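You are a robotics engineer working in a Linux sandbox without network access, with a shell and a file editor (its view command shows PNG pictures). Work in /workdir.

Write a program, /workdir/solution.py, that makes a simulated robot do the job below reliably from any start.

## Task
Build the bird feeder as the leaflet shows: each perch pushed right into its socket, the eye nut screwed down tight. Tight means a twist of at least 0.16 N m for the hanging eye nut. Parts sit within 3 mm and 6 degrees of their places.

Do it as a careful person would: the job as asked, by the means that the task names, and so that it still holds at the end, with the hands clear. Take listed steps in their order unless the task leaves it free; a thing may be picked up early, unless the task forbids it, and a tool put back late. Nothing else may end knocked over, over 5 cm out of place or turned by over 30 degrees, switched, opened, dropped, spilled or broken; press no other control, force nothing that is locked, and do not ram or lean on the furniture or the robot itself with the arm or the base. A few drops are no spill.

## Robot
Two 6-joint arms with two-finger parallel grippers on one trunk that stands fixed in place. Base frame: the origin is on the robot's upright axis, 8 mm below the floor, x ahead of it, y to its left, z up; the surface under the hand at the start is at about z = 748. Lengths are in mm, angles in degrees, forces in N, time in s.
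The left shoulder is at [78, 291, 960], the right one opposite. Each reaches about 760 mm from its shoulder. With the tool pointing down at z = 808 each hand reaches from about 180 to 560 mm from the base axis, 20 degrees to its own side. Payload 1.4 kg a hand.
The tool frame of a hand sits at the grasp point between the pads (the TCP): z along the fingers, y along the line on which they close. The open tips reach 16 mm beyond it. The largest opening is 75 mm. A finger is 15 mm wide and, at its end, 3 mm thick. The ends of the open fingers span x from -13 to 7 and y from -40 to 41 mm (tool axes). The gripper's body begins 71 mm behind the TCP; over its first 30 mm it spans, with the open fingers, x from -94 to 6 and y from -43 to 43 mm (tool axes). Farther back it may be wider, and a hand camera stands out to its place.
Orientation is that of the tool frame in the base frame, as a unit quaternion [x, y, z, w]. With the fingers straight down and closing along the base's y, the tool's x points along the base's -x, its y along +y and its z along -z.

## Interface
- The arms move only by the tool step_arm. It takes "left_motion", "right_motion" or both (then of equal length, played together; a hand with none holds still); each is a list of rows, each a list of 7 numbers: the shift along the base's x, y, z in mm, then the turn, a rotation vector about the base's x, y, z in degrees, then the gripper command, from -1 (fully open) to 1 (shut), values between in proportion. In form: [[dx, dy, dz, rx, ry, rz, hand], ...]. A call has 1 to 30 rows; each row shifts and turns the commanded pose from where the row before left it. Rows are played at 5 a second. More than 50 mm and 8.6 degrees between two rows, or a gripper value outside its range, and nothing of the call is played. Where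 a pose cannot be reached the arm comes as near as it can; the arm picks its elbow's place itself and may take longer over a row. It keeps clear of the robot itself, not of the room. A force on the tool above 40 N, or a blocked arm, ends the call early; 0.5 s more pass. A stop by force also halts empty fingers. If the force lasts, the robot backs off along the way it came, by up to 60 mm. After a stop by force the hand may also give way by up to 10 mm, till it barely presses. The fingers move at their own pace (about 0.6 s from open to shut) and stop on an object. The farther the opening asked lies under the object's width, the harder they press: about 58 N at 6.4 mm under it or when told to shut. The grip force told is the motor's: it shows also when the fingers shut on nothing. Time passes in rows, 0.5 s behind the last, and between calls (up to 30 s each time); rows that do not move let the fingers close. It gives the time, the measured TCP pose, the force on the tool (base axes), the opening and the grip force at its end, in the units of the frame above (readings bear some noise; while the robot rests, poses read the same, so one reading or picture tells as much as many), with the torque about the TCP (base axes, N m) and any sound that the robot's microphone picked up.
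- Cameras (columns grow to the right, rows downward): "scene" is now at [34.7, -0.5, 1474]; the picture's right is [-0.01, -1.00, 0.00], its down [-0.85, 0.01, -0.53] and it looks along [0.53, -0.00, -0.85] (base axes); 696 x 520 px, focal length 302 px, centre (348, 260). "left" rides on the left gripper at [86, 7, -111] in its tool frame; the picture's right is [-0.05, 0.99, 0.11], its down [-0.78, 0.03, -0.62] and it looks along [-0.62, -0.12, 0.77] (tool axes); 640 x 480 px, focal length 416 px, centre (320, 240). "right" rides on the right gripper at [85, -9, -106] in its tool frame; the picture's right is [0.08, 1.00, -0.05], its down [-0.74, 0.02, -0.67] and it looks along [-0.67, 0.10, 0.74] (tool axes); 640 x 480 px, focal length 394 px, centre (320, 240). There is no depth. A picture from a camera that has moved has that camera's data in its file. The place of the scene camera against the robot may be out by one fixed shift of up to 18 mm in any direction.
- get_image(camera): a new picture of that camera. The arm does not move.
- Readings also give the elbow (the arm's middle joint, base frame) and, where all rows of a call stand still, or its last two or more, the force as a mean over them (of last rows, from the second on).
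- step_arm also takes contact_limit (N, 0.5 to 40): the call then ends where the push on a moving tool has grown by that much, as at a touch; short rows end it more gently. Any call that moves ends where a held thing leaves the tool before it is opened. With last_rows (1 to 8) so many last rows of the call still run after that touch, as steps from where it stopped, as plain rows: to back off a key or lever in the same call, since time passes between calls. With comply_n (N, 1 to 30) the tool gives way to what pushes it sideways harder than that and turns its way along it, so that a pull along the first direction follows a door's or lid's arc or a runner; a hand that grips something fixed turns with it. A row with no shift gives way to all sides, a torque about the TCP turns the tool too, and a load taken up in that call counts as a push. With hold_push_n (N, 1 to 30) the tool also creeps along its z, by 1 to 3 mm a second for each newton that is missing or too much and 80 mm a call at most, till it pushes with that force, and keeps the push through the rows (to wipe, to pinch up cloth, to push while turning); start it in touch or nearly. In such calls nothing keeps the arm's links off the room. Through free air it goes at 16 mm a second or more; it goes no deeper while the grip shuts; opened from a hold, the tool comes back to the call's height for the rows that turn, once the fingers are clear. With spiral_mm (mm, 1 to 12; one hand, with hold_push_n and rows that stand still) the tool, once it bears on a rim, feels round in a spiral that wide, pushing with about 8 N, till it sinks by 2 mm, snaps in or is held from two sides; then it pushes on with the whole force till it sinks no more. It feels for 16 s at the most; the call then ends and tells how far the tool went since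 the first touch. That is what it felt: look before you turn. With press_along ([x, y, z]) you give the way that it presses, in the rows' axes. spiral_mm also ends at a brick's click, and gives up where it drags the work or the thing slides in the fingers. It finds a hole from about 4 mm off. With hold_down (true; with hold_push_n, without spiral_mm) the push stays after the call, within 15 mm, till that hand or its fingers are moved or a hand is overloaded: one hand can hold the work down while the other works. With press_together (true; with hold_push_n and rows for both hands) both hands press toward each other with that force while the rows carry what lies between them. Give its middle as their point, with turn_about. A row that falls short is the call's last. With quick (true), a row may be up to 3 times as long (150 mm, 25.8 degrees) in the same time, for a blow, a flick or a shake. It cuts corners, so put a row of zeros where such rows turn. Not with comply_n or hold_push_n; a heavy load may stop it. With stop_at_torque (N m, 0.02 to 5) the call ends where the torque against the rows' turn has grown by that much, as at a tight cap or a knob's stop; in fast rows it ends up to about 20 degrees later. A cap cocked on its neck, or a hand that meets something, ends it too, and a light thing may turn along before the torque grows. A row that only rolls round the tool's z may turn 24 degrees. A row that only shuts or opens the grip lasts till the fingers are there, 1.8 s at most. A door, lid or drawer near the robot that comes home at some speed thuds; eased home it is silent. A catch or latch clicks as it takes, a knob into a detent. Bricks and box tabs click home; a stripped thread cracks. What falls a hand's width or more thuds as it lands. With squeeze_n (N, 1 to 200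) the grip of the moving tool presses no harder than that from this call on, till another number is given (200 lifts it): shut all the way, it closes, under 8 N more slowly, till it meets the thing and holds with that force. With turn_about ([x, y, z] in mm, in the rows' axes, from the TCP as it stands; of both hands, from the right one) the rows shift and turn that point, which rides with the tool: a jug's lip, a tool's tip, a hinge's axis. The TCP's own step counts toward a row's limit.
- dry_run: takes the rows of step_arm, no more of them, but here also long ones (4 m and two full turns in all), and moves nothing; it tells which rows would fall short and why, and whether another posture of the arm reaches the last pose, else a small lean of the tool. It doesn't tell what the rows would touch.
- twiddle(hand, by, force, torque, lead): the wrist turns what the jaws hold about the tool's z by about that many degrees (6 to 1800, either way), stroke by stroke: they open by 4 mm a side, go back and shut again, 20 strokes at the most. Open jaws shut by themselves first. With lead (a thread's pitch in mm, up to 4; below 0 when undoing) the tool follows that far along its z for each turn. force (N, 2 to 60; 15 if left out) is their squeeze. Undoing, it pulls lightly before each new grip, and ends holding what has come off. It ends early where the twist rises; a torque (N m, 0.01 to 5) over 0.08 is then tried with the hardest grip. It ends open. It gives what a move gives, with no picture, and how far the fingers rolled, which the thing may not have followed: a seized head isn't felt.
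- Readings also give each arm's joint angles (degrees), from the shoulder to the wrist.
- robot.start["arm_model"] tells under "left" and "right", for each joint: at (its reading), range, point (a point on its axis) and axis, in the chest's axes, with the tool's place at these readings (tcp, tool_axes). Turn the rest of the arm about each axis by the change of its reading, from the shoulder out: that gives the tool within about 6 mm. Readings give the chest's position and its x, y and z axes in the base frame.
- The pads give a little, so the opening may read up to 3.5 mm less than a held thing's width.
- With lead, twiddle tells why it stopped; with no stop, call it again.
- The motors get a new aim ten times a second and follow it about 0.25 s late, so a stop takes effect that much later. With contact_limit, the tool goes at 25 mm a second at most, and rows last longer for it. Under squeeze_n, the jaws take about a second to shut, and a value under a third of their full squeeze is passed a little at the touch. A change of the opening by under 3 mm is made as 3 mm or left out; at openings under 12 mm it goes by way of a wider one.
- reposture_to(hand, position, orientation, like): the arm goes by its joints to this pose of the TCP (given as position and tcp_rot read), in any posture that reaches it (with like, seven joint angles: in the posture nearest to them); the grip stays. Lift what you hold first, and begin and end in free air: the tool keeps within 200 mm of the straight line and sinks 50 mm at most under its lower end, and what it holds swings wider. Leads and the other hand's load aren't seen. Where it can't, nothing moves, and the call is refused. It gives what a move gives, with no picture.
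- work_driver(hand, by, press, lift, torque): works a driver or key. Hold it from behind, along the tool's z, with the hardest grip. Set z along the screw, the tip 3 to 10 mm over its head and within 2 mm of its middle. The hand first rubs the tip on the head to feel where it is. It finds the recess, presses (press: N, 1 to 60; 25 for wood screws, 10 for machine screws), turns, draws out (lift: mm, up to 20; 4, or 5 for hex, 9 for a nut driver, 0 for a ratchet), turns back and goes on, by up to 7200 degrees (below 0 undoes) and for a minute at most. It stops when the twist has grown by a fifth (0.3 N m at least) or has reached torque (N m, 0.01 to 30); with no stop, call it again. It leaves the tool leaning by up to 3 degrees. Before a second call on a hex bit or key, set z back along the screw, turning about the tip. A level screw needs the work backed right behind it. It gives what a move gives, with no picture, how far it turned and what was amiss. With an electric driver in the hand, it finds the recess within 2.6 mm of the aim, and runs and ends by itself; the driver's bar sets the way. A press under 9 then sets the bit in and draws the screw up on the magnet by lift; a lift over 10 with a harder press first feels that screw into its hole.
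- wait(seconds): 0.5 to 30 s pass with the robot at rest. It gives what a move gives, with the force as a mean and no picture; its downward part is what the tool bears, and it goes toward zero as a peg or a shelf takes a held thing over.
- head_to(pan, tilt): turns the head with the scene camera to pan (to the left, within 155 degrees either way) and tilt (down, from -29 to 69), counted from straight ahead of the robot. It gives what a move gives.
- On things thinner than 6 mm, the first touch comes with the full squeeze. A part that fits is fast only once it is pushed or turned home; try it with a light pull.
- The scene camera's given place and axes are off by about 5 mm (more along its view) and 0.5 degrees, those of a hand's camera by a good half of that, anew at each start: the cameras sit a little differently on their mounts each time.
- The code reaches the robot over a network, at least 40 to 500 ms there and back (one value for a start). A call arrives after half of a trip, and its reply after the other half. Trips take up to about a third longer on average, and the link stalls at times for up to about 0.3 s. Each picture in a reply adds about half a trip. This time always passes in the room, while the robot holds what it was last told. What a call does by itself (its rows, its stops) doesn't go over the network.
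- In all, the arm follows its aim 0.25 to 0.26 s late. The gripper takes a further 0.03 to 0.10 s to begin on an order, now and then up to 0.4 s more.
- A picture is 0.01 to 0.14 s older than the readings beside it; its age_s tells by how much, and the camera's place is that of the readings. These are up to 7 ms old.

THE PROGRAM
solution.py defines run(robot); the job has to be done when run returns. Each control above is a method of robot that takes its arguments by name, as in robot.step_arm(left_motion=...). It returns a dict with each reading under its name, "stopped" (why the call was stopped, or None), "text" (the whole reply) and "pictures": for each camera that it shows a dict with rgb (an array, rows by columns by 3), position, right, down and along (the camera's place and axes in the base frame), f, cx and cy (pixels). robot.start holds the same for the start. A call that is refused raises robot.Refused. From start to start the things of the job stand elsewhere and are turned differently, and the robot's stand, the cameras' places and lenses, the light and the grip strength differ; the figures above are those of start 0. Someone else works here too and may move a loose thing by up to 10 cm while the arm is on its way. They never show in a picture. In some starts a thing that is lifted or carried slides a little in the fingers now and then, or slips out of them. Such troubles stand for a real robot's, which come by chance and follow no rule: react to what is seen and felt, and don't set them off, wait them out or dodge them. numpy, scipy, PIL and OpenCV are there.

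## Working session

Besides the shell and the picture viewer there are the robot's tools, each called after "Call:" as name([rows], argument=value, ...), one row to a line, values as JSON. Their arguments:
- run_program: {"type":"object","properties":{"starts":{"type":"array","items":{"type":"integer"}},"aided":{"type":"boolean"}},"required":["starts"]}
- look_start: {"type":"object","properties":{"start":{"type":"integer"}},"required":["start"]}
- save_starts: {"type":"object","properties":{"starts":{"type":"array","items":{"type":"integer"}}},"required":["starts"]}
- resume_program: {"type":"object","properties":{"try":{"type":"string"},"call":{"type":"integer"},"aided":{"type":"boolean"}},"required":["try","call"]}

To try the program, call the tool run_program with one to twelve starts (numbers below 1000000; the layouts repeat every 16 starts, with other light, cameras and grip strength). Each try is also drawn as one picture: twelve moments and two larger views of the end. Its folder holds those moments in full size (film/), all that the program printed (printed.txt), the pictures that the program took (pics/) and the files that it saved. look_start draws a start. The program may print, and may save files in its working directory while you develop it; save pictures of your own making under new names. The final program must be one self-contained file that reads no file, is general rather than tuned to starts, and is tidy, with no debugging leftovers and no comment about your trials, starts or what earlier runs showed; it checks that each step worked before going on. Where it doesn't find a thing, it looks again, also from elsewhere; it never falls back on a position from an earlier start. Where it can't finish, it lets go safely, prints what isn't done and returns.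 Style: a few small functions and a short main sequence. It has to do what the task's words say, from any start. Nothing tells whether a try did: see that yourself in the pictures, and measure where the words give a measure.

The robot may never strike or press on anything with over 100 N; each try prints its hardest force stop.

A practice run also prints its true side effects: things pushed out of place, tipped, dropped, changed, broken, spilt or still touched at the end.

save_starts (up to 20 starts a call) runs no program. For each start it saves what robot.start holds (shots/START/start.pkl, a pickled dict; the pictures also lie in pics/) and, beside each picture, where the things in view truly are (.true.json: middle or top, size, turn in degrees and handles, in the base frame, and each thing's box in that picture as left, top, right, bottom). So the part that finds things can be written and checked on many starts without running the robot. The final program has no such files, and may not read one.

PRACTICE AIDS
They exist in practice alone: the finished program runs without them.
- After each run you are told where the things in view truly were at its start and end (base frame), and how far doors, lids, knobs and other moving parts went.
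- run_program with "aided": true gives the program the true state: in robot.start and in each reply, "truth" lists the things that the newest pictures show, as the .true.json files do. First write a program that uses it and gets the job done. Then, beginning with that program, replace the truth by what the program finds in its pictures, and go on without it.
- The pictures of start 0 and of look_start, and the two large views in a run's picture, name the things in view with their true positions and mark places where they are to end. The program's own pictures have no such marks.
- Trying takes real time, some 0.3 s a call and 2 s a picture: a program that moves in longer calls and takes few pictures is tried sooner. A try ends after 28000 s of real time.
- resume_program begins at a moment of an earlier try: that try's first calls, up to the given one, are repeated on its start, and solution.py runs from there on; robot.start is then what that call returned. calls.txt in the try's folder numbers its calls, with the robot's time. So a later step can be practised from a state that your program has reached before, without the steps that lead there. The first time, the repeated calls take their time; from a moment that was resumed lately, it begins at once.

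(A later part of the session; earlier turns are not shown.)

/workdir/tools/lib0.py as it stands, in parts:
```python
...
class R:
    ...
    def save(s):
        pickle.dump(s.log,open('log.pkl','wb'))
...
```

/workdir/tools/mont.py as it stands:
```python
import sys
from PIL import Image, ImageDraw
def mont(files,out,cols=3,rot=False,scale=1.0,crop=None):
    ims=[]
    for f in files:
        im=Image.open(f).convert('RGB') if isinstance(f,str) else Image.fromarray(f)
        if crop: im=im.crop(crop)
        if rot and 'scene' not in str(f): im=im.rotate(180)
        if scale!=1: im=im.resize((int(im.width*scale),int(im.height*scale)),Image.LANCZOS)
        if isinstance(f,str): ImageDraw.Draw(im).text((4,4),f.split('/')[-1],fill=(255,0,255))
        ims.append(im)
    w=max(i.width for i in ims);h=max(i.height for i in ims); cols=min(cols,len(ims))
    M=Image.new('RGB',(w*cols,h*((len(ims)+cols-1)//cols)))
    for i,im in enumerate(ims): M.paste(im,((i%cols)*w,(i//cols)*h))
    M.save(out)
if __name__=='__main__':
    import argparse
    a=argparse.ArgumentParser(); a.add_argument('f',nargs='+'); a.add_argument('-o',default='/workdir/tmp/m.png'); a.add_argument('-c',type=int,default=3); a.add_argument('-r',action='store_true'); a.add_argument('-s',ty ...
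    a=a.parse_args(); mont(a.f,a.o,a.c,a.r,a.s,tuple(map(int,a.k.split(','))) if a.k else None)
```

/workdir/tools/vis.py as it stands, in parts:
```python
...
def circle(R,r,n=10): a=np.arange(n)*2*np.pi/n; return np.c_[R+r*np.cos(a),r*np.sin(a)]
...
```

View /workdir/tmp/m.png

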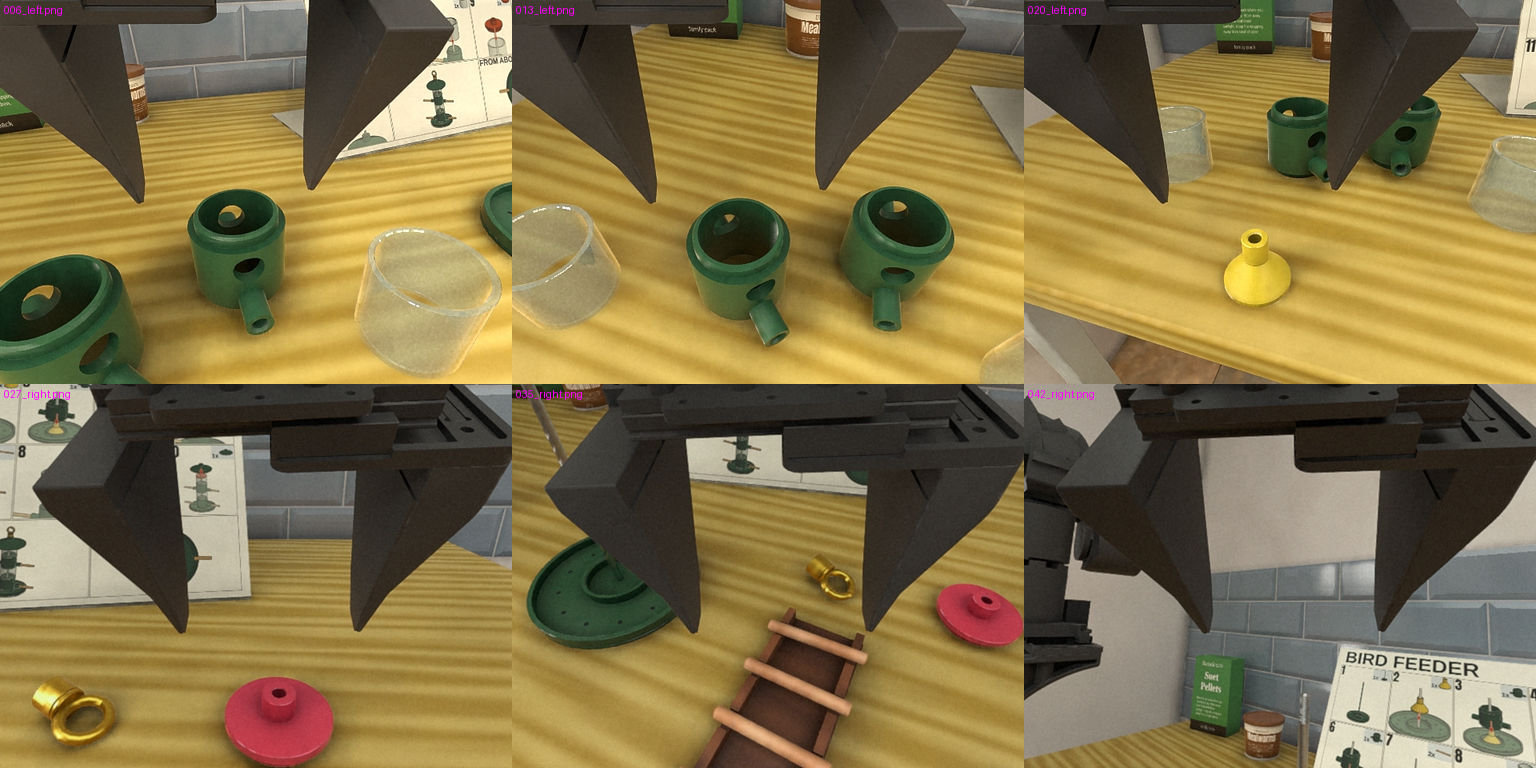

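```bash
mkdir -p /workdir/src && cd /workdir/src && cat > a_geometry.py <<'EOF'
"""Builds the bird feeder: cone, ring, perches, tube, ring, perches, tube, lid, roof, eye nut.

One Kalman filter holds the errors of both arms and the cameras together with the poses of all
parts. It is fed by fitting the parts' outlines to the pictures. All planning is done in the
true frame and turned into the arms' own readings at the last moment. Units: mm, degrees, N.
"""
import cv2
import numpy as np
from scipy.spatial import ConvexHull
from scipy.spatial.transform import Rotation

X, Y, Z = np.eye(3)
RAD = np.pi / 180
inv, norm = np.linalg.inv, np.linalg.norm


class Trouble(Exception):
    """A step that did not work and cannot be made good where it was noticed."""


# ---------------------------------------------------------------- geometry

def pose(shift=(0, 0, 0), turn=(0, 0, 0)):
    """Rigid transforms from shifts and rotation vectors."""
    shift, turn = np.broadcast_arrays(np.asarray(shift, float), np.asarray(turn, float))
    result = np.zeros(shift.shape[:-1] + (4, 4))
    matrices = Rotation.from_rotvec(turn.reshape(-1, 3) * RAD).as_matrix()
    result[..., :3, :3] = matrices.reshape(turn.shape + (3,))
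    result[..., :3, 3] = shift
    result[..., 3, 3] = 1
    return result


def spin(axis, angle):
    return pose(turn=np.multiply.outer(angle, axis))


def slide(axis, length):
    return pose(np.multiply.outer(length, axis))


def apply(transform, points):
    return points @ np.swapaxes(transform[..., :3, :3], -1, -2) + (
        transform[..., None, :3, 3] if np.ndim(points) > 1 else transform[..., :3, 3])


def origin(transform):
    return transform[..., :3, 3]


def difference(goal, start):
    """Shift and rotation vector, in base axes, that lead from one pose to another."""
    turn = Rotation.from_matrix(goal[..., :3, :3] @ np.swapaxes(start[..., :3, :3], -1, -2))
    return np.concatenate([origin(goal) - origin(start), turn.as_rotvec() / RAD], -1)


def nudged(start, step):
    """The inverse of difference."""
    result = spin(1, step[..., 3:]) @ start
    result[..., :3, 3] = origin(start) + step[..., :3]
    return result


def adjoint(frame):
    """Maps a small motion in a frame's own axes to a twist about the base origin."""
    axes = frame[:3, :3]
    return np.block([[axes, np.cross(origin(frame), axes.T).T * RAD], [0 * axes, axes * RAD]])


def azimuth(vector):
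    return np.arctan2(vector[..., 1], vector[..., 0]) / RAD


def wrap(angle, period=360):
    return (angle + period / 2) % period - period / 2


def unit(vectors):
    return vectors / (norm(vectors, axis=-1, keepdims=True) + 1e-12)


def grid(*ranges):
    return [values.ravel() for values in np.meshgrid(*ranges, indexing="ij")]


def box(xs, ys, zs):
    return np.array(grid(xs, ys, zs), float).T


def aimed(heading, pitch):
    """Tool orientation with level jaws, leaning forward from straight down by pitch."""
    return spin(Z, heading) @ spin(Y, 180 - np.asarray(pitch, float))


EOF
cat > b_shapes.py <<'EOF'
# ---------------------------------------------------------------- shapes

class Solid:
    """A body of revolution, given by its (radius, height) outline."""

    def __init__(self, outline, frame=np.eye(4)):
        self.outline, self.frame = np.array(outline, float), frame
        self.low, (self.radius, self.high) = self.outline[:, 1].min() - 1, self.outline.max(0) + 1
        section = np.zeros((int(4 * (self.high - self.low)) + 2, int(4 * self.radius) + 2), np.uint8)
        cv2.fillPoly(section, [np.rint(4 * (self.outline - (0, self.low))).astype(np.int32)], 1)
        self.section = cv2.erode(section, np.ones((3, 3), np.uint8))

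    def revolve(self, planar, angles):
        """(radius, height) vectors turned to the given angles, in the part's axes."""
        radius, height, angles = np.broadcast_arrays(*np.transpose(planar), angles)
        return np.c_[radius * np.cos(angles), radius * np.sin(angles), height] @ self.frame[:3, :3].T

    def cloud(self, step=9):
        """Points all over the surface."""
        points = []
        for a, b in zip(self.outline, np.roll(self.outline, -1, 0)):
            for corner in np.linspace(a, b, int(norm(b - a) / step) + 1, endpoint=False):
                count = int(2 * np.pi * corner[0] / step) + 3
                points.append(self.revolve(corner, np.arange(count) * 2 * np.pi / count))
        return np.vstack(points) + origin(self.frame)

    def hides(self, points, eye):
        """Which of the points this solid hides from the eye."""
        points, eye = apply(inv(self.frame), points), apply(inv(self.frame), eye)
        rays = unit(eye - points) + 1e-9
        a, b = (rays[:, :2] ** 2).sum(1), (points[:, :2] * rays[:, :2]).sum(1)
        root = np.sqrt(np.maximum(b * b - a * ((points[:, :2] ** 2).sum(1) - self.radius ** 2), 0))
        caps = np.sort((np.array([self.low, self.high]) - points[:, 2:]) / rays[:, 2:])
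        near = np.maximum(np.maximum((-b - root) / a, caps[:, 0]), 0.3)
        far = np.minimum(np.minimum((-b + root) / a, caps[:, 1]), norm(eye - points, axis=1))
        hit = far > near
        depths = near[hit, None] + (far - near)[hit, None] * np.linspace(0, 1, 60) ** 1.5
        samples = points[hit, None] + depths[..., None] * rays[hit, None]
        rows = np.rint(4 * (samples[..., 2] - self.low)).astype(int)
        hit[hit] = self.section[rows, np.rint(4 * norm(samples[..., :2], axis=2)).astype(int)].any(1)
        return hit

    def edges(self, eye, step):
        """Rows of point, tangent, outward normal and 1 (silhouette) or 0 (crease) seen from the eye."""
        eye = apply(inv(self.frame), eye)
        reach, bearing = np.hypot(*eye[:2]) + 1e-9, np.arctan2(eye[1], eye[0])
        sides = np.roll(self.outline, -1, 0) - self.outline
        normals = unit(sides[:, ::-1] * (1, -1))
        rows = []
        for i, (radius, height) in enumerate(self.outline):
            angles = np.linspace(0, 2 * np.pi, max(12, int(2 * np.pi * radius / step)), endpoint=False)
            before, after = (n[0] * (reach * np.cos(angles - bearing) - radius) + n[1] * (eye[2] - height) > 0
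                             for n in (normals[i - 1], normals[i]))
            silhouette = (before != after) & (sides[i - 1] @ normals[i] > 0)
            keep = (silhouette | before & after & (normals[i - 1] @ normals[i] < 0.8)) & (radius > 0)
            rows.append(np.c_[self.revolve((radius, height), angles), self.revolve((1, 0), angles + np.pi / 2),
                              self.revolve(normals[i - 1] + normals[i], angles), silhouette][keep])
            graze = (radius - normals[i, 1] * (eye[2] - height) / max(normals[i, 0], 1e-6)) / reach
            count = int(norm(sides[i]) / step + 0.7)
            if normals[i, 0] > 0.05 and abs(graze) < 1 and count:
                along = self.outline[i] + np.outer((np.arange(count) + 0.5) / count, sides[i])
                for angle in bearing + np.arccos(graze) * np.array([1, -1]):
                    angles = np.full(count, angle)
                    rows.append(np.c_[self.revolve(along, angles), self.revolve(unit(sides[i]), angles),
                                      self.revolve(normals[i], angles), np.ones(count)])
        rows = np.vstack(rows)
        rows[:, :3] += origin(self.frame)
        return rows


# The kit at nominal size; the true size is estimated as one common scale.
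ROD_TOP, SOCKET_HEIGHT, SOCKET_MOUTH, SOCKET_FLOOR, PERCH_HALF, EYE_HEIGHT = 247, 15.7, 48, 30, 35, 28.5
SOCKET = [(0, 28.6), (7.7, 28.6), (7.7, SOCKET_MOUTH), (5.5, SOCKET_MOUTH), (4.2, 46.1),
          (4.2, SOCKET_FLOOR), (0, SOCKET_FLOOR)]
EYE = [(13 + 3.1 * np.cos(a), 3.1 * np.sin(a)) for a in np.arange(0, 360, 36) * RAD]
SHAPES = {
    "base": [Solid([(0, 0), (68.8, 0), (69.7, 0.8), (69.7, 11.4), (65.9, 11.4), (65.9, 3.9), (28.7, 3.9),
                    (28.7, 10.9), (25.3, 10.9), (25.3, 3.9), (0, 3.9)]),
             Solid([(0, 3.9), (3, 3.9), (3, ROD_TOP), (0, ROD_TOP)])],
    "cone": [Solid([(3.6, 0), (20.5, 0), (20.5, 3), (7.4, 20), (7.4, 34.8), (3.6, 34.8)])],
    "ring": [Solid([(21.8, 0), (23.9, 0), (25, 1), (25, 6.6), (28.8, 6.6), (28.8, 50.8), (25, 50.8), (25, 56.4),
                    (23.9, 57.9), (21.8, 57.9)]),
             Solid(SOCKET, pose(SOCKET_HEIGHT * Z, 90 * Y)), Solid(SOCKET, pose(SOCKET_HEIGHT * Z, -90 * Y))],
    "tube": [Solid([(25.6, 0), (28.9, 0), (28.9, 49.5), (25.6, 49.5)])],
    "lid": [Solid([(3.4, 0), (23.3, 0), (24.1, 0.6), (24.1, 7.2), (28.8, 7.2), (28.8, 11.4), (8.8, 11.9),
                   (8.8, 23.7), (3.4, 23.7)])],
    "roof": [Solid([(3.5, 19.9), (57, 0), (59.9, 0), (59.9, 2.6), (11.3, 21.8), (11.3, 35.4), (3.5, 35.4)])],
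    "perch": [Solid([(0, -PERCH_HALF), (3, -PERCH_HALF), (4, -33.3), (4, 33.3), (3, PERCH_HALF), (0, PERCH_HALF)],
                    spin(Y, 90))],
    "nut": [Solid([(2.8, 0), (9.8, 0), (9.8, 16.3), (0, 16.3), (0, 12), (2.8, 12)]),
            Solid(EYE, pose(EYE_HEIGHT * Z, 90 * X))],
}
CLOUDS = {kind: np.vstack([solid.cloud() for solid in solids]) for kind, solids in SHAPES.items()}
CLOUDS = {kind: cloud[np.unique(np.rint(cloud / 5), axis=0, return_index=True)[1]] for kind, cloud in CLOUDS.items()}


class Hull:
    """A convex piece of the robot, or of what it carries."""

    def __init__(self, *points):
        hull = ConvexHull(np.vstack(points))
        self.corners = hull.points[hull.vertices]
        self.planes = np.unique(hull.equations.round(3), axis=0).astype(np.float32)

    def distance(self, frames, points):
        """A lower bound on the distance to the points, for the piece in each of the frames."""
        reach = apply(frames, self.corners)
        near = points[((points > reach.min((0, 1)) - 60) & (points < reach.max((0, 1)) + 60)).all(1)]
        planes = self.planes @ inv(frames).astype(np.float32)
        gaps = planes @ np.c_[near, np.ones(len(near))].T.astype(np.float32)
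        return gaps.max(1).min(1, initial=60)


FINGER = [Hull(box((-6, 6), (0, 3), [16]), box((-24, 6), (0, 10), [-15])),
          Hull(box((-24, 6), (0, 10), [-15]), box((-60, 6), (0, 37), [-52]), box((-94, 6), (0, 37), [-66]))]
PALM = [Hull(box((-94, 6), (-43, 43), (-71, -101))), Hull(box((-78, -10), (-34, 34), (-101, -200)))]
LENS = Hull(box((-14, 14), (-14, 14), (-27, 2)))
BOOM = Hull(box([-15], (-12, 12), (-115, -140)), box([95], (-20, 20), (-120, -135)))
UPPER_ARM = Hull(box((-40, 40), (-45, 45), (-35, 300)))
FOREARM = Hull(box((-95, 35), (-45, 45), (-35, 60)), box((-95, -25), (-45, 45), [280]))
WRIST = Hull(box((-65, 45), (-40, 40), (-30, 110)))


EOF
cat > c_belief.py <<'EOF'
# ---------------------------------------------------------------- the estimate

class Belief:
    """Mean and covariance of everything that is uncertain."""

    def __init__(self, size=256):
        self.mean, self.cov, self.used = np.zeros(size), np.zeros((size, size)), 0

    def add(self, spread):
        index = np.arange(self.used, self.used + len(spread))
        self.used += len(spread)
        self.fade(index, spread, 0)
        return index

    def fade(self, index, spread, keep):
        """Lets entries drift toward zero with the given spread; keep = 0 forgets them wholly."""
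        self.mean[index] *= keep
        self.cov[index] *= keep
        self.cov[:, index] *= keep
        self.cov[index, index] += (1 - keep ** 2) * np.square(spread)

    def gain(self, jacobian, information):
        spread = jacobian @ self.cov @ jacobian.T
        return self.cov @ jacobian.T @ inv(np.eye(len(spread)) + information @ spread)

    def tighten(self, jacobian, information):
        self.cov -= self.gain(jacobian, information) @ information @ jacobian @ self.cov
        self.cov = (self.cov + self.cov.T) / 2


class Frame:
    """An uncertain pose that rides on its parent frame."""

    def __init__(self, belief, parent, place, spread):
        self.belief, self.index = belief, belief.add(spread)
        self.put(parent, place, spread)

    def put(self, parent, place, spread):
        """Forgets what was known: the frame is now at about this place in the base frame."""
        self.parent, self.nominal = parent, inv(parent.pose()) @ place if parent else place
        self.belief.fade(self.index, spread, 0)

    def loosen(self, spread):
        self.belief.cov[self.index, self.index] += np.square(spread)

    def local(self):
        return self.nominal @ pose(*self.belief.mean[self.index].reshape(2, 3))

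    def pose(self):
        return self.parent.pose() @ self.local() if self.parent else self.local()

    def jacobian(self):
        """The frame's twist for each entry of the belief."""
        result = self.parent.jacobian() if self.parent else np.zeros((6, len(self.belief.mean)))
        result[:, self.index] = adjoint(self.pose())
        return result


class Part(Frame):
    def __init__(self, world, kind, place, spread):
        super().__init__(world.belief, world.table, place, spread)
        self.kind, self.world = kind, world

    def shape(self):
        """The transform from the nominal shape to the base frame."""
        return self.pose() @ np.diag([self.world.scale] * 3 + [1])

    def point(self, *local):
        return apply(self.shape(), np.array(local, float))

    def cloud(self):
        return apply(self.shape(), CLOUDS[self.kind])


EOF
cat > d_arm.py <<'EOF'
# ---------------------------------------------------------------- the arms

JOINT_AXES = np.array([Z, Y, Y, Y, X, Z])
JOINT_SHIFTS = np.array([(0, 0, 0), (20, 0, 0), (0, 0, 264), (-60, 0, 245), (0, 0, 74), (0, 0, 0)])
JOINT_LIMITS = np.array([(-140, -85, 18, -88, -88, -118), (140, 118, 170, 88, 88, 118)])
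WRIST_TO_TCP = pose((44, 0, 166.4))
MASSES = [(1, (0, 0, 132), 1.3), (2, (-30, 0, 122), 1.0), (3, (0, 0, 37), 0.4), (5, (4, 0, 66), 1.0)]
BACKLASH = np.array([0.12, 0, 0, 0, 0.06, 0.02])
JOINT_PLAY = (0.06, 0.05, 0.06, 0.1, 0.1, 0.1)
WIDE_OPEN = 75


def link_frames(shoulder, joints):
    """The frames of the six links and of the tool."""
    frames = [shoulder]
    for i in range(6):
        frames.append(frames[-1] @ pose(JOINT_SHIFTS[i], np.multiply.outer(joints[..., i], JOINT_AXES[i])))
    return frames[1:] + [frames[-1] @ WRIST_TO_TCP]


def joint_angles(shoulder, tools):
    """Joint angles for tool poses, and by how many mm each pose lies inside the arm's reach."""
    wrist = inv(shoulder) @ tools @ inv(WRIST_TO_TCP)
    pan = azimuth(origin(wrist))
    planar = spin(Z, -pan) @ wrist
    euler = Rotation.from_matrix(planar[..., :3, :3].reshape(-1, 3, 3)).as_euler("YXZ", degrees=True)
    pitch, yaw, roll = (angle.reshape(np.shape(pan)) for angle in euler.T)
    out = planar[..., 0, 3] - 20 - 74 * np.sin(pitch * RAD)
    up = planar[..., 2, 3] - 74 * np.cos(pitch * RAD)
    upper, fore, span = 264, np.hypot(60, 245), np.hypot(out, up)
    bend = np.arccos(np.clip((span ** 2 - upper ** 2 - fore ** 2) / (2 * upper * fore), -1, 1))
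    lift = (np.arctan2(out, up) - np.arctan2(fore * np.sin(bend), upper + fore * np.cos(bend))) / RAD
    elbow = (bend + np.arctan2(60, 245)) / RAD
    return np.stack([pan, lift, elbow, wrap(pitch - lift - elbow), yaw, roll], -1), upper + fore - span


def gravity_torques(joints):
    frames = link_frames(np.eye(4), joints)
    torques = np.zeros(np.shape(joints))
    for link, centre, mass in MASSES:
        for i in range(1, min(link, 4) + 1):
            lever = apply(frames[link], np.array(centre)) - origin(frames[i])
            torques[..., i] += (np.cross(lever, -0.0098 * mass * Z) * (frames[i][..., :3, :3] @ JOINT_AXES[i])).sum(-1)
    return torques


def camera_pose(picture):
    axes = Rotation.from_matrix(np.transpose([picture[key] for key in ("right", "down", "along")]))
    return pose(picture["position"], axes.as_rotvec() / RAD)


class Arm:
    """One arm: what it reads, what it was told, and where its links truly are."""

    def __init__(self, belief, name, start):
        self.belief, self.name, self.load = belief, name, None
        self.mount = pose((60, 300 if name == "left" else -300, 960))
        self.shoulder = Frame(belief, None, self.mount, (9, 9, 9, 0.5, 0.9, 0.3))
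        self.offsets = belief.add((0.5, 0.7, 0.7, 2.5, 2.5, 2.5))
        self.sag = belief.add((0, 0.03, 0.03, 0.25, 0.3, 0))
        belief.mean[self.sag] = (0, 0.05, 0.03, 0.3, 0.5, 0)
        self.play = belief.add(JOINT_PLAY)
        self.aim = self.reading(start)
        self.joints, self.slack = joint_angles(self.mount, self.aim)[0], np.zeros(6)
        self.grip, self.opening = WIDE_OPEN, WIDE_OPEN
        self.camera_mount = inv(self.aim) @ camera_pose(start["pictures"][name])
        self.camera = Frame(belief, self, self.pose() @ self.camera_mount, (2, 2, 2, 0.3, 0.3, 0.3))

    def reading(self, reply):
        turn = Rotation.from_quat(reply[self.name + "_tcp_rot"]).as_rotvec() / RAD
        return pose(reply[self.name + "_position"], turn)

    def follow(self, tool):
        """Takes in a new reading of the tool's pose."""
        joints = joint_angles(self.mount, tool)[0]
        self.slack = np.clip(self.slack - (joints - self.joints), -BACKLASH, BACKLASH)
        self.belief.fade(self.play, JOINT_PLAY, np.exp(-norm(joints - self.joints) / 25))
        self.joints = joints

    def errors(self, joints):
        mean = self.belief.mean
        return mean[self.offsets] + mean[self.sag] * gravity_torques(joints) + mean[self.play] + self.slack

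    def links(self, joints):
        return link_frames(self.shoulder.pose(), joints + self.errors(joints))

    def pose(self):
        return self.links(self.joints)[-1]

    def jacobian(self):
        result = self.shoulder.jacobian()
        twists = np.array([adjoint(link)[:, 3:] @ axis for link, axis in zip(self.links(self.joints), JOINT_AXES)]).T
        result[:, self.offsets] = result[:, self.play] = twists
        result[:, self.sag] = twists * gravity_torques(self.joints)
        return result

    def solve(self, tools):
        """The readings at which the tool truly has these poses, and the room to the arm's limits."""
        joints, reach = joint_angles(self.shoulder.pose(), tools)
        joints = joints - self.errors(joints - self.errors(joints))
        room = np.minimum(joints - JOINT_LIMITS[0], JOINT_LIMITS[1] - joints).min(-1)
        return joints, np.minimum(room, reach)

    def pieces(self, joints, opening):
        """The convex pieces of arm and hand with their frames; the four finger pieces come first."""
        links = self.links(joints)
        tool = links[-1]
        jaws = [tool @ np.diag([1, side, 1, 1]) @ slide(Y, opening / 2) for side in (1, -1)]
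        return ([(hull, jaw) for hull in FINGER for jaw in jaws] + [(hull, tool) for hull in PALM + [BOOM]]
                + [(LENS, tool @ self.camera_mount), (WRIST, links[3]), (FOREARM, links[2]), (UPPER_ARM, links[1])])


EOF
cat > e_vision.py <<'EOF'
# ---------------------------------------------------------------- fitting parts to pictures

def sample(image, pixels):
    pixels = pixels.astype(np.float32)
    return cv2.remap(image, pixels[..., 0], pixels[..., 1], cv2.INTER_LINEAR, borderMode=cv2.BORDER_REPLICATE)


class View:
    """A picture, the camera that took it, and where the robot blocks the sight."""

    def __init__(self, world, picture, camera):
        self.world, self.camera, self.rgb = world, camera, picture["rgb"]
        self.focal, self.centre = picture["f"], np.array([picture["cx"], picture["cy"]]) - 0.5
        red, green, blue = cv2.split(cv2.GaussianBlur(self.rgb.astype(np.float32), (0, 0), 0.7))
        self.colour = np.dstack([0.6 * green, 1.5 * (green - red), green - blue])
        self.robot_depth = self.draw_robot()

    def project(self, local):
        return local[..., :2] / np.maximum(local[..., 2:], 1) * self.focal + self.centre

    def draw_robot(self):
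        depth = np.full(self.rgb.shape[:2], np.inf, np.float32)
        eye, outlines = inv(self.camera.pose()), []
        for arm in self.world.arms:
            pieces = arm.pieces(arm.joints, arm.opening)
            for hull, frame in pieces[:5] if arm.camera is self.camera else pieces:
                corners = apply(eye @ frame, hull.corners)
                if corners[:, 2].max() > 20:
                    outlines.append((corners[:, 2].min(), self.project(corners).clip(-3000, 3000)))
        for near, pixels in sorted(outlines, key=lambda outline: -outline[0]):
            cv2.fillConvexPoly(depth, cv2.convexHull(pixels.astype(np.int32)), float(near))
        return cv2.erode(depth, np.ones((9, 9), np.uint8))

    def edges(self, part):
        """The rows of the part's edges that should show in this picture."""
        camera, shape = self.camera.pose(), part.shape()
        eye = apply(inv(shape), origin(camera))
        step = np.clip(4 * norm(eye - CLOUDS[part.kind], axis=1).min() / self.focal, 1.2, 5)
        rows = np.vstack([solid.edges(eye, step) for solid in SHAPES[part.kind]])
        local = apply(inv(camera) @ shape, rows[:, :3])
        pixels = self.project(local)
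        keep = (local[:, 2] > 40) & (pixels > 4).all(1) & (pixels < np.array(self.rgb.shape[1::-1]) - 5).all(1)
        keep[keep] = self.robot_depth[tuple(pixels[keep, ::-1].astype(int).T)] > local[keep, 2]
        for other in self.world.parts:
            if keep.any() and (other.kind != "tube" or other is part):
                back = inv(other.shape())
                for solid in SHAPES[other.kind]:
                    keep[keep] = ~solid.hides(apply(back @ shape, rows[keep, :3]), apply(back, origin(camera)))
        return rows[keep]

    def outline(self, part, rows):
        """Pixels, outward normals and pixel motion (per shift, turn and growth of the part) of edge rows."""
        shape = inv(self.camera.pose()) @ part.shape()
        local, scale = apply(shape, rows[:, :3]), self.world.scale
        optics = np.concatenate([np.tile(np.eye(2), (len(rows), 1, 1)), -(local[:, :2] / local[:, 2:])[..., None]], 2)
        moves = optics * self.focal / local[:, 2, None, None] @ shape[:3, :3]
        tangents, outward = (np.einsum("nij,nj->ni", moves, rows[:, k:k + 3]) for k in (3, 6))
        normals = unit(tangents[:, ::-1] * (1, -1))
        normals *= np.where((normals * outward).sum(1, keepdims=True) < 0, -1, 1)
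        motion = [moves / scale, np.cross(rows[:, None, :3], moves) * RAD, moves @ rows[:, :3, None] / scale]
        return self.project(local), normals, np.concatenate(motion, 2)

    def profiles(self, pixels, normals, reach):
        """Edge strength along each normal, at half-pixel steps from -reach to reach."""
        steps = np.arange(-reach - 0.5, reach + 0.6, 0.5)
        line = pixels[:, None] + steps[:, None] * normals[:, None]
        sideways = normals[:, None, ::-1] * (1, -1)
        colours = np.mean([sample(self.colour, line + offset * sideways) for offset in (-1.5, 0, 1.5)], 0)
        brightness = cv2.blur(colours[..., 0], (17, 1)) / 0.6 + 15
        return norm(colours[:, 2:] - colours[:, :-2], axis=2) / brightness[:, 1:-1]

    def match(self, pixels, normals, reach):
        """The offset to the best edge near each pixel, and the trust in it."""
        strength = self.profiles(pixels, normals, reach + 1)
        steps = np.arange(-reach - 0.5, reach + 0.6, 0.5)
        before, middle, after = strength[:, :-2], strength[:, 1:-1], strength[:, 2:]
        peaks = ((middle >= before) & (middle > after)) * middle
        best = np.arange(len(pixels)), (np.minimum(peaks, 0.12) * np.exp(-(steps / reach) ** 2)).argmax(1)
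        bend = np.minimum(before - 2 * middle + after, -1e-9)[best]
        offsets = steps[best[1]] + np.clip(0.25 * (before - after)[best] / bend, -0.5, 0.5)
        return offsets, np.clip(peaks[best] / 0.04 - 0.4, 0, 1)

    def contrast(self, pixels, normals, width):
        """How evenly the inside of each outline differs in colour from its outside."""
        free = np.isinf(self.robot_depth).astype(np.float32)[..., None]
        tones = np.log(self.rgb.astype(np.float32) + 12)
        tones = np.dstack([tones - 0.7 * tones.mean(2, keepdims=True), free]) * free
        size = int(width) * 2 + 1
        blurred = cv2.blur(tones, (size, size))
        inner, outer = (sample(blurred, pixels + side * width * normals) for side in (-1, 1))
        steps = inner[..., :3] * outer[..., 3:] - outer[..., :3] * inner[..., 3:]
        return norm((steps / (norm(steps, axis=-1, keepdims=True) + 0.2)).mean(1), axis=-1)


def relative_jacobian(view, part):
    """How shift, turn and growth of a part against a camera depend on the belief."""
    motion = inv(adjoint(part.pose())) @ (part.jacobian() - view.camera.jacobian())
    return np.vstack([motion, np.eye(motion.shape[1])[view.world.growth]])


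def search(view, part, rows, jacobian):
    """Tries poses all over the part's uncertainty and moves the mean to the one that fits best."""
    belief, rng = view.world.belief, view.world.rng
    values, vectors = np.linalg.eigh(jacobian @ belief.cov @ jacobian.T)
    root = vectors * np.sqrt(np.maximum(values, 0))
    pixels, normals, motion = view.outline(part, rows[::len(rows) // 150 + 1])
    motion = motion @ root
    across = np.einsum("ni,nij->nj", normals, motion)
    stiffness, axes = np.linalg.eigh(across.T @ across / len(across))
    spread = np.sqrt(np.maximum(stiffness, 1e-9))
    best, blur = np.zeros(7), 1.3 * spread.max()
    while blur > 0.8:
        steps = (rng.normal(size=(900, 7)) * np.minimum(1.3, blur / spread)) @ axes.T
        tries = best + np.vstack([np.zeros(7), steps])
        if blur > 9 and part.kind != "perch" and np.ptp(pixels, axis=0).min() > 25:
            rim = rows[::len(rows) // 150 + 1, 9] > 0
            shifted = pixels[rim] + np.einsum("nij,kj->kni", motion[rim], tries)
            scores = view.contrast(shifted, normals[rim], blur / 4)
        else:
            reach = int(3 * blur + 2)
            strength = np.minimum(view.profiles(pixels + motion @ best, normals, reach), 0.1) * 10
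            strength = cv2.GaussianBlur(strength.astype(np.float32), (0, 1), max(blur / 3, 0.8))
            columns = np.rint(2 * ((tries - best) @ across.T + reach)).astype(int).clip(0, 4 * reach)
            scores = strength[np.arange(len(pixels)), columns].mean(1)
        best = tries[(scores * (1 - 0.006 * (tries ** 2).sum(1))).argmax()]
        blur /= 2
    belief.mean = belief.mean + belief.cov @ jacobian.T @ np.linalg.pinv(root, 1e-5).T @ best


def refine(view, part, rows, jacobian, prior):
    """Pulls the part's edges onto the picture's. Gives the information gained and the share that fits."""
    belief = view.world.belief
    for reach in (3, 2, 2, 2):
        pixels, normals, motion = view.outline(part, rows)
        offsets, trust = view.match(pixels, normals, reach)
        weights = trust / (1 + (offsets / (0.3 * reach)) ** 2)
        weights *= 6 * min(1, 25 / (weights.sum() + 1e-9))
        slopes = np.c_[np.einsum("ni,nij->nj", normals, motion), rows[:, 9]]
        information, pull = slopes.T @ (slopes * weights[:, None]), slopes.T @ (weights * offsets)
        swelling = information[:7, 7] / (information[7, 7] + 10)
        information, pull = information[:7, :7] - np.outer(swelling, information[7, :7]), pull[:7] - swelling * pull[7]
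        belief.mean = prior + belief.gain(jacobian, information) @ (pull + information @ jacobian @ (belief.mean - prior))
    return information, np.average((abs(offsets) < 1) * trust, weights=1 + 2 * rows[:, 9])


def fit(view, part):
    """Updates the belief from one part in one picture. None: out of sight; False: not where expected."""
    belief, prior = view.world.belief, view.world.belief.mean
    rows = view.edges(part)
    if rows[:, 9].sum() < 20:
        return None
    jacobian = relative_jacobian(view, part)
    search(view, part, rows, jacobian)
    rows = view.edges(part)
    if rows[:, 9].sum() >= 20:
        information, share = refine(view, part, rows, jacobian, prior)
        step = jacobian @ (belief.mean - prior)
        surprise = step @ np.linalg.pinv(jacobian @ belief.cov @ jacobian.T, 1e-10) @ step
        trace(view, part, rows, share, surprise)
        if share > 0.5 and surprise < 40:
            belief.tighten(jacobian, information)
            return True
    belief.mean = prior
    return False


EOF
cat > f_world.py <<'EOF'
# ---------------------------------------------------------------- the robot in its room

FLAT = np.array([1, 1, 0, 0, 0, 0])


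class World:
    """The robot's controls together with all that is known about the room."""

    def __init__(self, robot):
        self.robot, self.belief, self.rng = robot, Belief(), np.random.default_rng(0)
        self.growth = self.belief.add([0.04])[0]
        self.table = Frame(self.belief, None, slide(Z, 745), (0, 0, 7, 0, 0, 0))
        self.arms = [Arm(self.belief, name, robot.start) for name in ("left", "right")]
        self.head = Frame(self.belief, None, camera_pose(robot.start["pictures"]["scene"]), (10, 10, 12, 0.6, 0.6, 0.6))
        self.parts, self.fixtures = [], np.zeros((0, 3))

    @property
    def scale(self):
        return 1 + self.belief.mean[self.growth]

    @property
    def level(self):
        return origin(self.table.pose())[2]

    def other(self, arm):
        return self.arms[arm is self.arms[0]]

    def all(self, kind):
        return [part for part in self.parts if part.kind == kind]

    def call(self, control, **arguments):
        reply = getattr(self.robot, control)(**arguments)
        for arm in self.arms:
            arm.follow(arm.reading(reply))
            arm.opening = max(reply[arm.name + "_grip_width"], 0)
        return reply

    def view(self, arm=None):
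        """A new picture from a hand's camera, or from the head's."""
        name = arm.name if arm else "scene"
        picture = self.robot.get_image(camera=name)["pictures"][name]
        if arm:
            arm.follow(camera_pose(picture) @ inv(arm.camera_mount))
        return View(self, picture, arm.camera if arm else self.head)


def look(world, arm, parts=None):
    """Fits the parts, by default all, to a new picture and tells for each whether it was found."""
    view = world.view(arm)
    return {part: fit(view, part) for part in (world.parts if parts is None else parts)}


EOF
cat > ../tools/dev.py <<'EOF'
"""development loader: executes src/*.py into one module 'sol' (picklable)"""
import sys,glob,types,pickle,os
def source(upto='z'):
    return ''.join(open(f).read() for f in sorted(glob.glob('/workdir/src/[a-z]_*.py')) if os.path.basename(f)[0]<=upto)
def load():
    m=types.ModuleType('sol'); sys.modules['sol']=m; m.trace=lambda *a:None; m.note=lambda *a,**k:None
    for f in sorted(glob.glob('/workdir/src/[a-z]_*.py')): exec(compile(open(f).read(),f,'exec'),m.__dict__)
    return m
KIND={'feeder base':'base','seed cone':'cone','port ring':'ring','seed tube':'tube','tube lid':'lid','rain roof':'roof','wooden perch':'perch','hanging eye nut':'nut'}
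ORDER=['base','roof','ring','lid','cone','tube','nut','perch']
def things(start):
    import json; seen={}
    for c in('scene','left','right'):
        for t in json.load(open(f'/workdir/shots/{start}/pics/000_{c}.true.json'))['things']: seen[t['name'],tuple(t['centre'])]=t
    return list(seen.values())
def seed(S,w,th,noise=0,sig=3):
    import numpy as np
    base=[t for t in th if t['name']=='feeder base'][0]; s=base['size'][2]/247; z0=base['foot_top_z'][0]; dz=w.level-z0
    for k in ORDER:
        for t in th:
            if KIND.get(t['name'])!=k: continue
            c=np.array(t['centre'],float)+[*w.rng.normal(size=2)*noise,dz]; sp=[sig,sig,.05,.02,.02,0]
            T=S.pose([*c[:2],w.level],(0,0,t['yaw']))
            if k=='ring': sp[5]=5
            if k=='perch': T=S.pose(c,(0,0,t['yaw'])); sp=[sig,sig,1.5,0,.5,4]
            if k=='nut': T=S.pose(c,(0,0,t['yaw']))@S.spin(S.X,106)@S.slide(S.Z,-22*s); sp=[sig,1,sig,3,6,3]
            w.parts.append(S.Part(w,k,T,sp))
def overlay(S,view,part,rows,im=None,k=2):
    import cv2,numpy as np
    if im is None:
        im=view.rgb.copy(); e=cv2.morphologyEx(np.isfinite(view.robot_depth).astype(np.uint8),cv2.MORPH_GRADIENT,np.ones((2,2),np.uint8)); im[e>0]=(255,128,0)
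        im=cv2.resize(im,None,fx=k,fy=k,interpolation=cv2.INTER_CUBIC)
    if part is not None and len(rows):
        px,n,_=view.outline(part,rows); d,t=view.match(px,n,2)
        for u,a,b in zip(px,d,t): cv2.circle(im,tuple(np.rint((u+.5)*k-.5).astype(int)),1,(0,255,255) if abs(a)<1 and b>.3 else (255,0,255),-1)
    return im
EOF
cat > ../tools/t1.py <<'EOF'
import sys,time,pickle,numpy as np; sys.path.insert(0,'/workdir/tools')
import dev; S=dev.load()
from PIL import Image
np.set_printoptions(suppress=True,linewidth=200,precision=2)
st=int(sys.argv[1]); L=pickle.load(open(f'/workdir/runs/007_start{st}/log.pkl','rb'))
class Rb: start=pickle.load(open(f'/workdir/shots/{st}/start.pkl','rb'))
w=S.World(Rb); dev.seed(S,w,dev.things(st),noise=3,sig=4)
out=[];cur={}
def trace(view,part,rows,share,sur):
    out.append(f'{part.kind}:{share:.2f}/{sur:.0f}'); cur['im']=dev.overlay(S,view,part,rows,cur.get('im'))
S.trace=trace; i=0
for n,k,r in L:
    if 'left_position' in r:
        for a in w.arms: a.follow(a.reading(r))
    if n=='get_image' and k['camera']!='scene':
        a=w.arms[k['camera']=='right']; p=r['pictures'][a.name]; a.follow(S.camera_pose(p)@S.inv(a.camera_mount)); t=time.time(); out.clear(); cur.clear()
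        T0=a.pose(); v=S.View(w,p,a.camera)
        for part in w.parts: S.fit(v,part)
        print(i,a.name[0],f'{time.time()-t:.1f}s',S.difference(a.pose(),T0).round(1),' '.join(out))
        if 'im' in cur: Image.fromarray(cur['im']).save(f'/workdir/tmp/o{i:02d}.png')
        i+=1
print(w.scale,w.level)
for a in w.arms: print(w.belief.mean[a.offsets],w.belief.mean[a.sag],w.belief.mean[a.shoulder.index],w.belief.mean[a.camera.index])
EOF
cd /workdir; python tools/t1.py 4
```

```text
0 l 0.3s [ 0.2 -0.6  3.9 -1.1 -1.1  5.8] ring:0.82/4 ring:0.86/2 cone:0.91/0 tube:0.80/4 tube:0.77/1
1 l 0.1s [-2.5  3.   1.9 -0.6 -0.1 -0.3] tube:0.84/4 tube:0.81/3
2 l 0.1s [-0.3 -0.9 -1.4 -0.   0.1  0.1] tube:0.85/1 tube:0.77/1
3 l 0.3s [ 1.5 -0.6  0.6  0.3 -0.5 -0.2] base:0.86/4 roof:0.94/0 ring:0.89/2 ring:0.85/0 lid:0.93/1 perch:0.89/2 perch:0.97/1 perch:0.95/0 perch:0.90/1
4 l 0.1s [-0.1 -0.5 -0.6 -0.1  0.1  0.1] tube:0.87/1 tube:0.82/1
5 l 0.1s [-0.   0.  -0.4  0.  -0.   0.1] cone:0.87/0 tube:0.83/2 tube:0.81/0
6 l 0.1s [-0.7  0.4  0.4 -0.1  0.   0. ] cone:0.99/2 tube:0.82/1 tube:0.70/0
7 l 0.2s [ 0.1 -0.3 -0.8  0.   0.  -0.2] base:0.81/2 roof:0.88/3 ring:0.81/2 ring:0.81/2 cone:0.88/1 tube:0.75/1 tube:0.77/0
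8 l 0.1s [ 0.2 -1.1 -0.9 -0.2  0.  -0. ] ring:0.91/0 ring:0.91/3 cone:0.97/2 tube:0.74/3 tube:0.68/1
9 l 0.2s [ 0.2 -0.6  0.6 -0.  -0.  -0.1] base:0.85/0 roof:0.94/1 ring:0.88/2 ring:0.86/0 cone:0.83/5 tube:0.81/3 tube:0.85/0 perch:0.97/1
10 l 0.1s [ 0.6 -0.3 -0.1 -0.  -0.1 -0. ] tube:0.84/2 tube:0.81/0
11 l 0.2s [-0.3 -0.5 -0.  -0.   0.  -0.1] base:0.75/1 roof:0.85/1 ring:0.90/0 ring:0.86/1 cone:0.95/0 tube:0.75/2 tube:0.75/1
12 l 0.1s [ 0.3  0.1  0.3 -0.  -0.1  0.1] cone:0.90/0 tube:0.77/0 tube:0.78/0
13 l 0.3s [ 0.4  0.1 -0.1  0.1 -0.   0. ] base:0.90/1 roof:0.89/0 ring:0.86/2 ring:0.87/0 lid:0.85/0 nut:0.90/1 perch:0.92/3 perch:0.93/0 perch:0.96/0 perch:0.88/2
14 l 0.1s [-0.  -0.3 -0.  -0.   0.  -0. ] tube:0.74/0 tube:0.76/0
15 l 0.1s [-0.1 -0.4  0.1 -0.1  0.  -0.1] tube:0.88/1 tube:0.86/1
16 l 0.2s [-0.3  0.2  0.1  0.   0.   0. ] base:0.82/0 roof:0.94/0 ring:0.89/4 ring:0.87/1 cone:0.84/0 tube:0.83/1 tube:0.81/0 perch:0.96/1
17 l 0.1s [ 0.4  0.2 -0.   0.1 -0.1  0. ] tube:0.77/1 tube:0.80/0
18 l 0.2s [ 0.1  0.3  0.5  0.  -0.   0.1] base:0.88/1 roof:0.94/1 ring:0.88/1 ring:0.90/0 nut:0.97/3 perch:0.97/2
19 l 0.1s [ 0.3 -0.4  0.1 -0.1 -0.1 -0. ] tube:0.80/2 tube:0.65/1
20 l 0.1s [-0.  -0.   0.2  0.   0.  -0.1] tube:0.82/0 tube:0.80/1
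21 l 0.1s [ 0.6  0.2  0.5  0.  -0.2  0. ] base:0.81/1 ring:0.89/0 cone:0.87/1 tube:0.72/3 tube:0.85/1
22 r 0.2s [-5.2  2.3  1.3 -0.4 -1.9  0.7] base:0.80/1 roof:0.98/4 ring:0.75/8 lid:1.00/1 nut:0.88/20 perch:0.90/1 perch:0.96/1 perch:0.91/4 perch:0.84/1
23 r 0.2s [ 4.8  1.6 -0.6 -0.5 -0.4 -0.3] base:0.75/7 roof:0.90/1 ring:0.74/0 lid:0.90/1 cone:0.63/5 nut:0.83/2 perch:0.93/1 perch:0.97/3 perch:0.95/1 perch:0.80/2
24 r 0.2s [ 0.8 -3.1 -0.3 -0.1  0.3  0.1] base:0.80/3 roof:0.93/0 ring:0.76/2 cone:0.79/3 nut:0.76/2 perch:0.97/0 perch:0.98/2 perch:0.95/0 perch:0.94/2
25 r 0.3s [ 0.8  0.2  0.3  0.1 -0.1 -0. ] base:0.76/1 roof:0.93/1 ring:0.62/0 ring:0.80/0 lid:0.92/1 cone:0.68/1 nut:0.70/2 perch:0.99/1 perch:0.94/2 perch:0.95/0 perch:0.98/1
26 r 0.2s [0.2 0.4 0.4 0.2 0.1 0.2] roof:0.92/3 lid:0.87/1 nut:0.86/1 perch:0.95/0 perch:0.94/1 perch:0.95/1
27 r 0.2s [ 0.2 -0.1 -0.2 -0.1  0.   0. ] base:0.76/0 roof:0.96/0 ring:0.80/1 tube:0.46/1 nut:0.78/1 perch:0.98/2 perch:0.96/1
28 r 0.2s [ 0.4 -0.2 -0.1  0.  -0.  -0. ] base:0.76/0 roof:1.00/0 ring:0.77/0 lid:1.00/0 nut:0.85/1 perch:0.95/0 perch:0.85/0 perch:0.86/0
29 r 0.2s [-0.1  0.1 -0.1  0.   0.   0. ] roof:0.92/0 lid:0.94/0 nut:0.80/1 perch:0.93/0 perch:0.93/1 perch:0.94/0 perch:0.80/1
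30 r 0.2s [ 0.5 -0.7 -0.3 -0.1 -0.   0. ] base:0.86/1 roof:0.93/0 ring:0.76/1 ring:0.82/0 cone:0.87/0 tube:0.63/3 tube:0.57/2
31 r 0.2s [-0.2 -0.6  0.  -0.1 -0.  -0.2] base:0.83/2 roof:0.93/0 ring:0.81/0 lid:0.98/2 nut:0.85/0 perch:0.94/1 perch:0.99/1 perch:0.96/0 perch:0.97/0
32 r 0.2s [-0.2 -0.  -0.1  0.   0.  -0. ] roof:0.77/0 lid:0.95/1 cone:0.88/0 nut:0.75/0 perch:0.97/1 perch:0.96/0 perch:0.98/0
33 r 0.2s [-0.4 -0.4 -0.4 -0.1  0.1 -0.1] base:0.88/1 roof:1.00/0 ring:0.81/0 lid:0.96/1 nut:0.88/0 perch:0.97/2 perch:0.95/0 perch:0.97/0 perch:0.92/1
34 r 0.2s [ 0.1  0.4 -0.1 -0.  -0.   0. ] base:0.89/0 roof:1.00/1 ring:0.97/0 ring:0.80/0 lid:0.98/0 nut:0.81/0 perch:1.00/1 perch:0.97/0 perch:0.93/0 perch:0.93/0
35 r 0.2s [ 0.   0.   0.5 -0.  -0.1 -0. ] base:0.88/1 roof:0.92/1 ring:0.82/0 ring:0.80/0 tube:0.59/3 tube:0.49/1
36 r 0.3s [-0.   0.3  0.4  0.  -0.1  0.1] base:0.80/1 roof:0.88/0 ring:0.79/1 ring:0.80/0 lid:0.83/0 tube:0.55/1 tube:0.49/1 nut:0.83/2 perch:0.96/1 perch:0.95/1 perch:0.92/0 perch:0.95/0
37 r 0.2s [-0.5 -0.3 -0.5 -0.   0.2 -0. ] base:0.88/1 roof:0.92/1 lid:0.86/0 nut:0.80/0 perch:0.97/1 perch:0.94/2 perch:0.96/0 perch:0.92/1
38 r 0.2s [ 0.3  0.   0.   0.1 -0.1 -0.1] base:0.87/1 roof:0.91/1 lid:0.92/3 perch:1.00/0 perch:0.99/0 perch:0.98/0 perch:0.98/0
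39 r 0.3s [ 0.1 -0.2 -0.2 -0.   0.   0. ] base:0.74/0 roof:0.96/0 ring:0.74/1 ring:0.79/0 lid:1.00/0 cone:0.77/0 tube:0.54/2 nut:0.85/1 perch:0.96/1 perch:0.98/0 perch:0.91/0 perch:0.92/0
40 r 0.2s [-0.2 -0.  -0.2 -0.   0.1 -0. ] base:0.86/0 roof:0.91/0 ring:0.78/0 ring:0.80/0 lid:1.00/0 nut:0.93/0 perch:0.99/0 perch:0.90/0 perch:0.97/0
41 r 0.2s [-0.2 -0.5 -0.4 -0.1  0.1 -0. ] roof:0.92/2 lid:0.89/1 perch:0.90/2 perch:0.90/1 perch:0.96/0 perch:0.94/0
42 r 0.3s [ 0.3  0.1  0.1 -0.1 -0.1  0.1] base:0.78/0 roof:0.89/0 ring:0.80/0 ring:0.80/0 lid:0.86/0 tube:0.50/0 tube:0.51/5 nut:0.84/1 perch:0.83/3 perch:0.80/1 perch:0.93/0 perch:0.96/0
43 r 0.2s [-0.  -0.   0.1  0.   0.1  0.1] base:0.73/1 roof:0.92/0 ring:0.76/0 nut:0.81/1 perch:0.90/1 perch:0.92/0 perch:0.88/0 perch:0.84/0
0.9588267667398921 743.0590847089618
[ 0.31  0.    0.09 -0.88  0.92 -5.15] [0.   0.05 0.03 0.34 0.66 0.  ] [-3.4   3.43  0.59 -0.03 -0.69  0.11] [-1.25  2.5   4.04  0.55  0.24  0.15]
[ 0.13 -0.33  0.55 -1.54  0.6  -0.57] [0.   0.05 0.02 0.6  0.77 0.  ] [-3.25  1.92  1.8  -0.05 -0.55  0.05] [-1.93 -4.43 -0.59  0.09 -0.07 -0.09]
```

```bash
cd /workdir; python tools/mont.py tmp/o{09,21,35,42}.png -r -c 2 -s 0.7
```

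```text
(no output)
```

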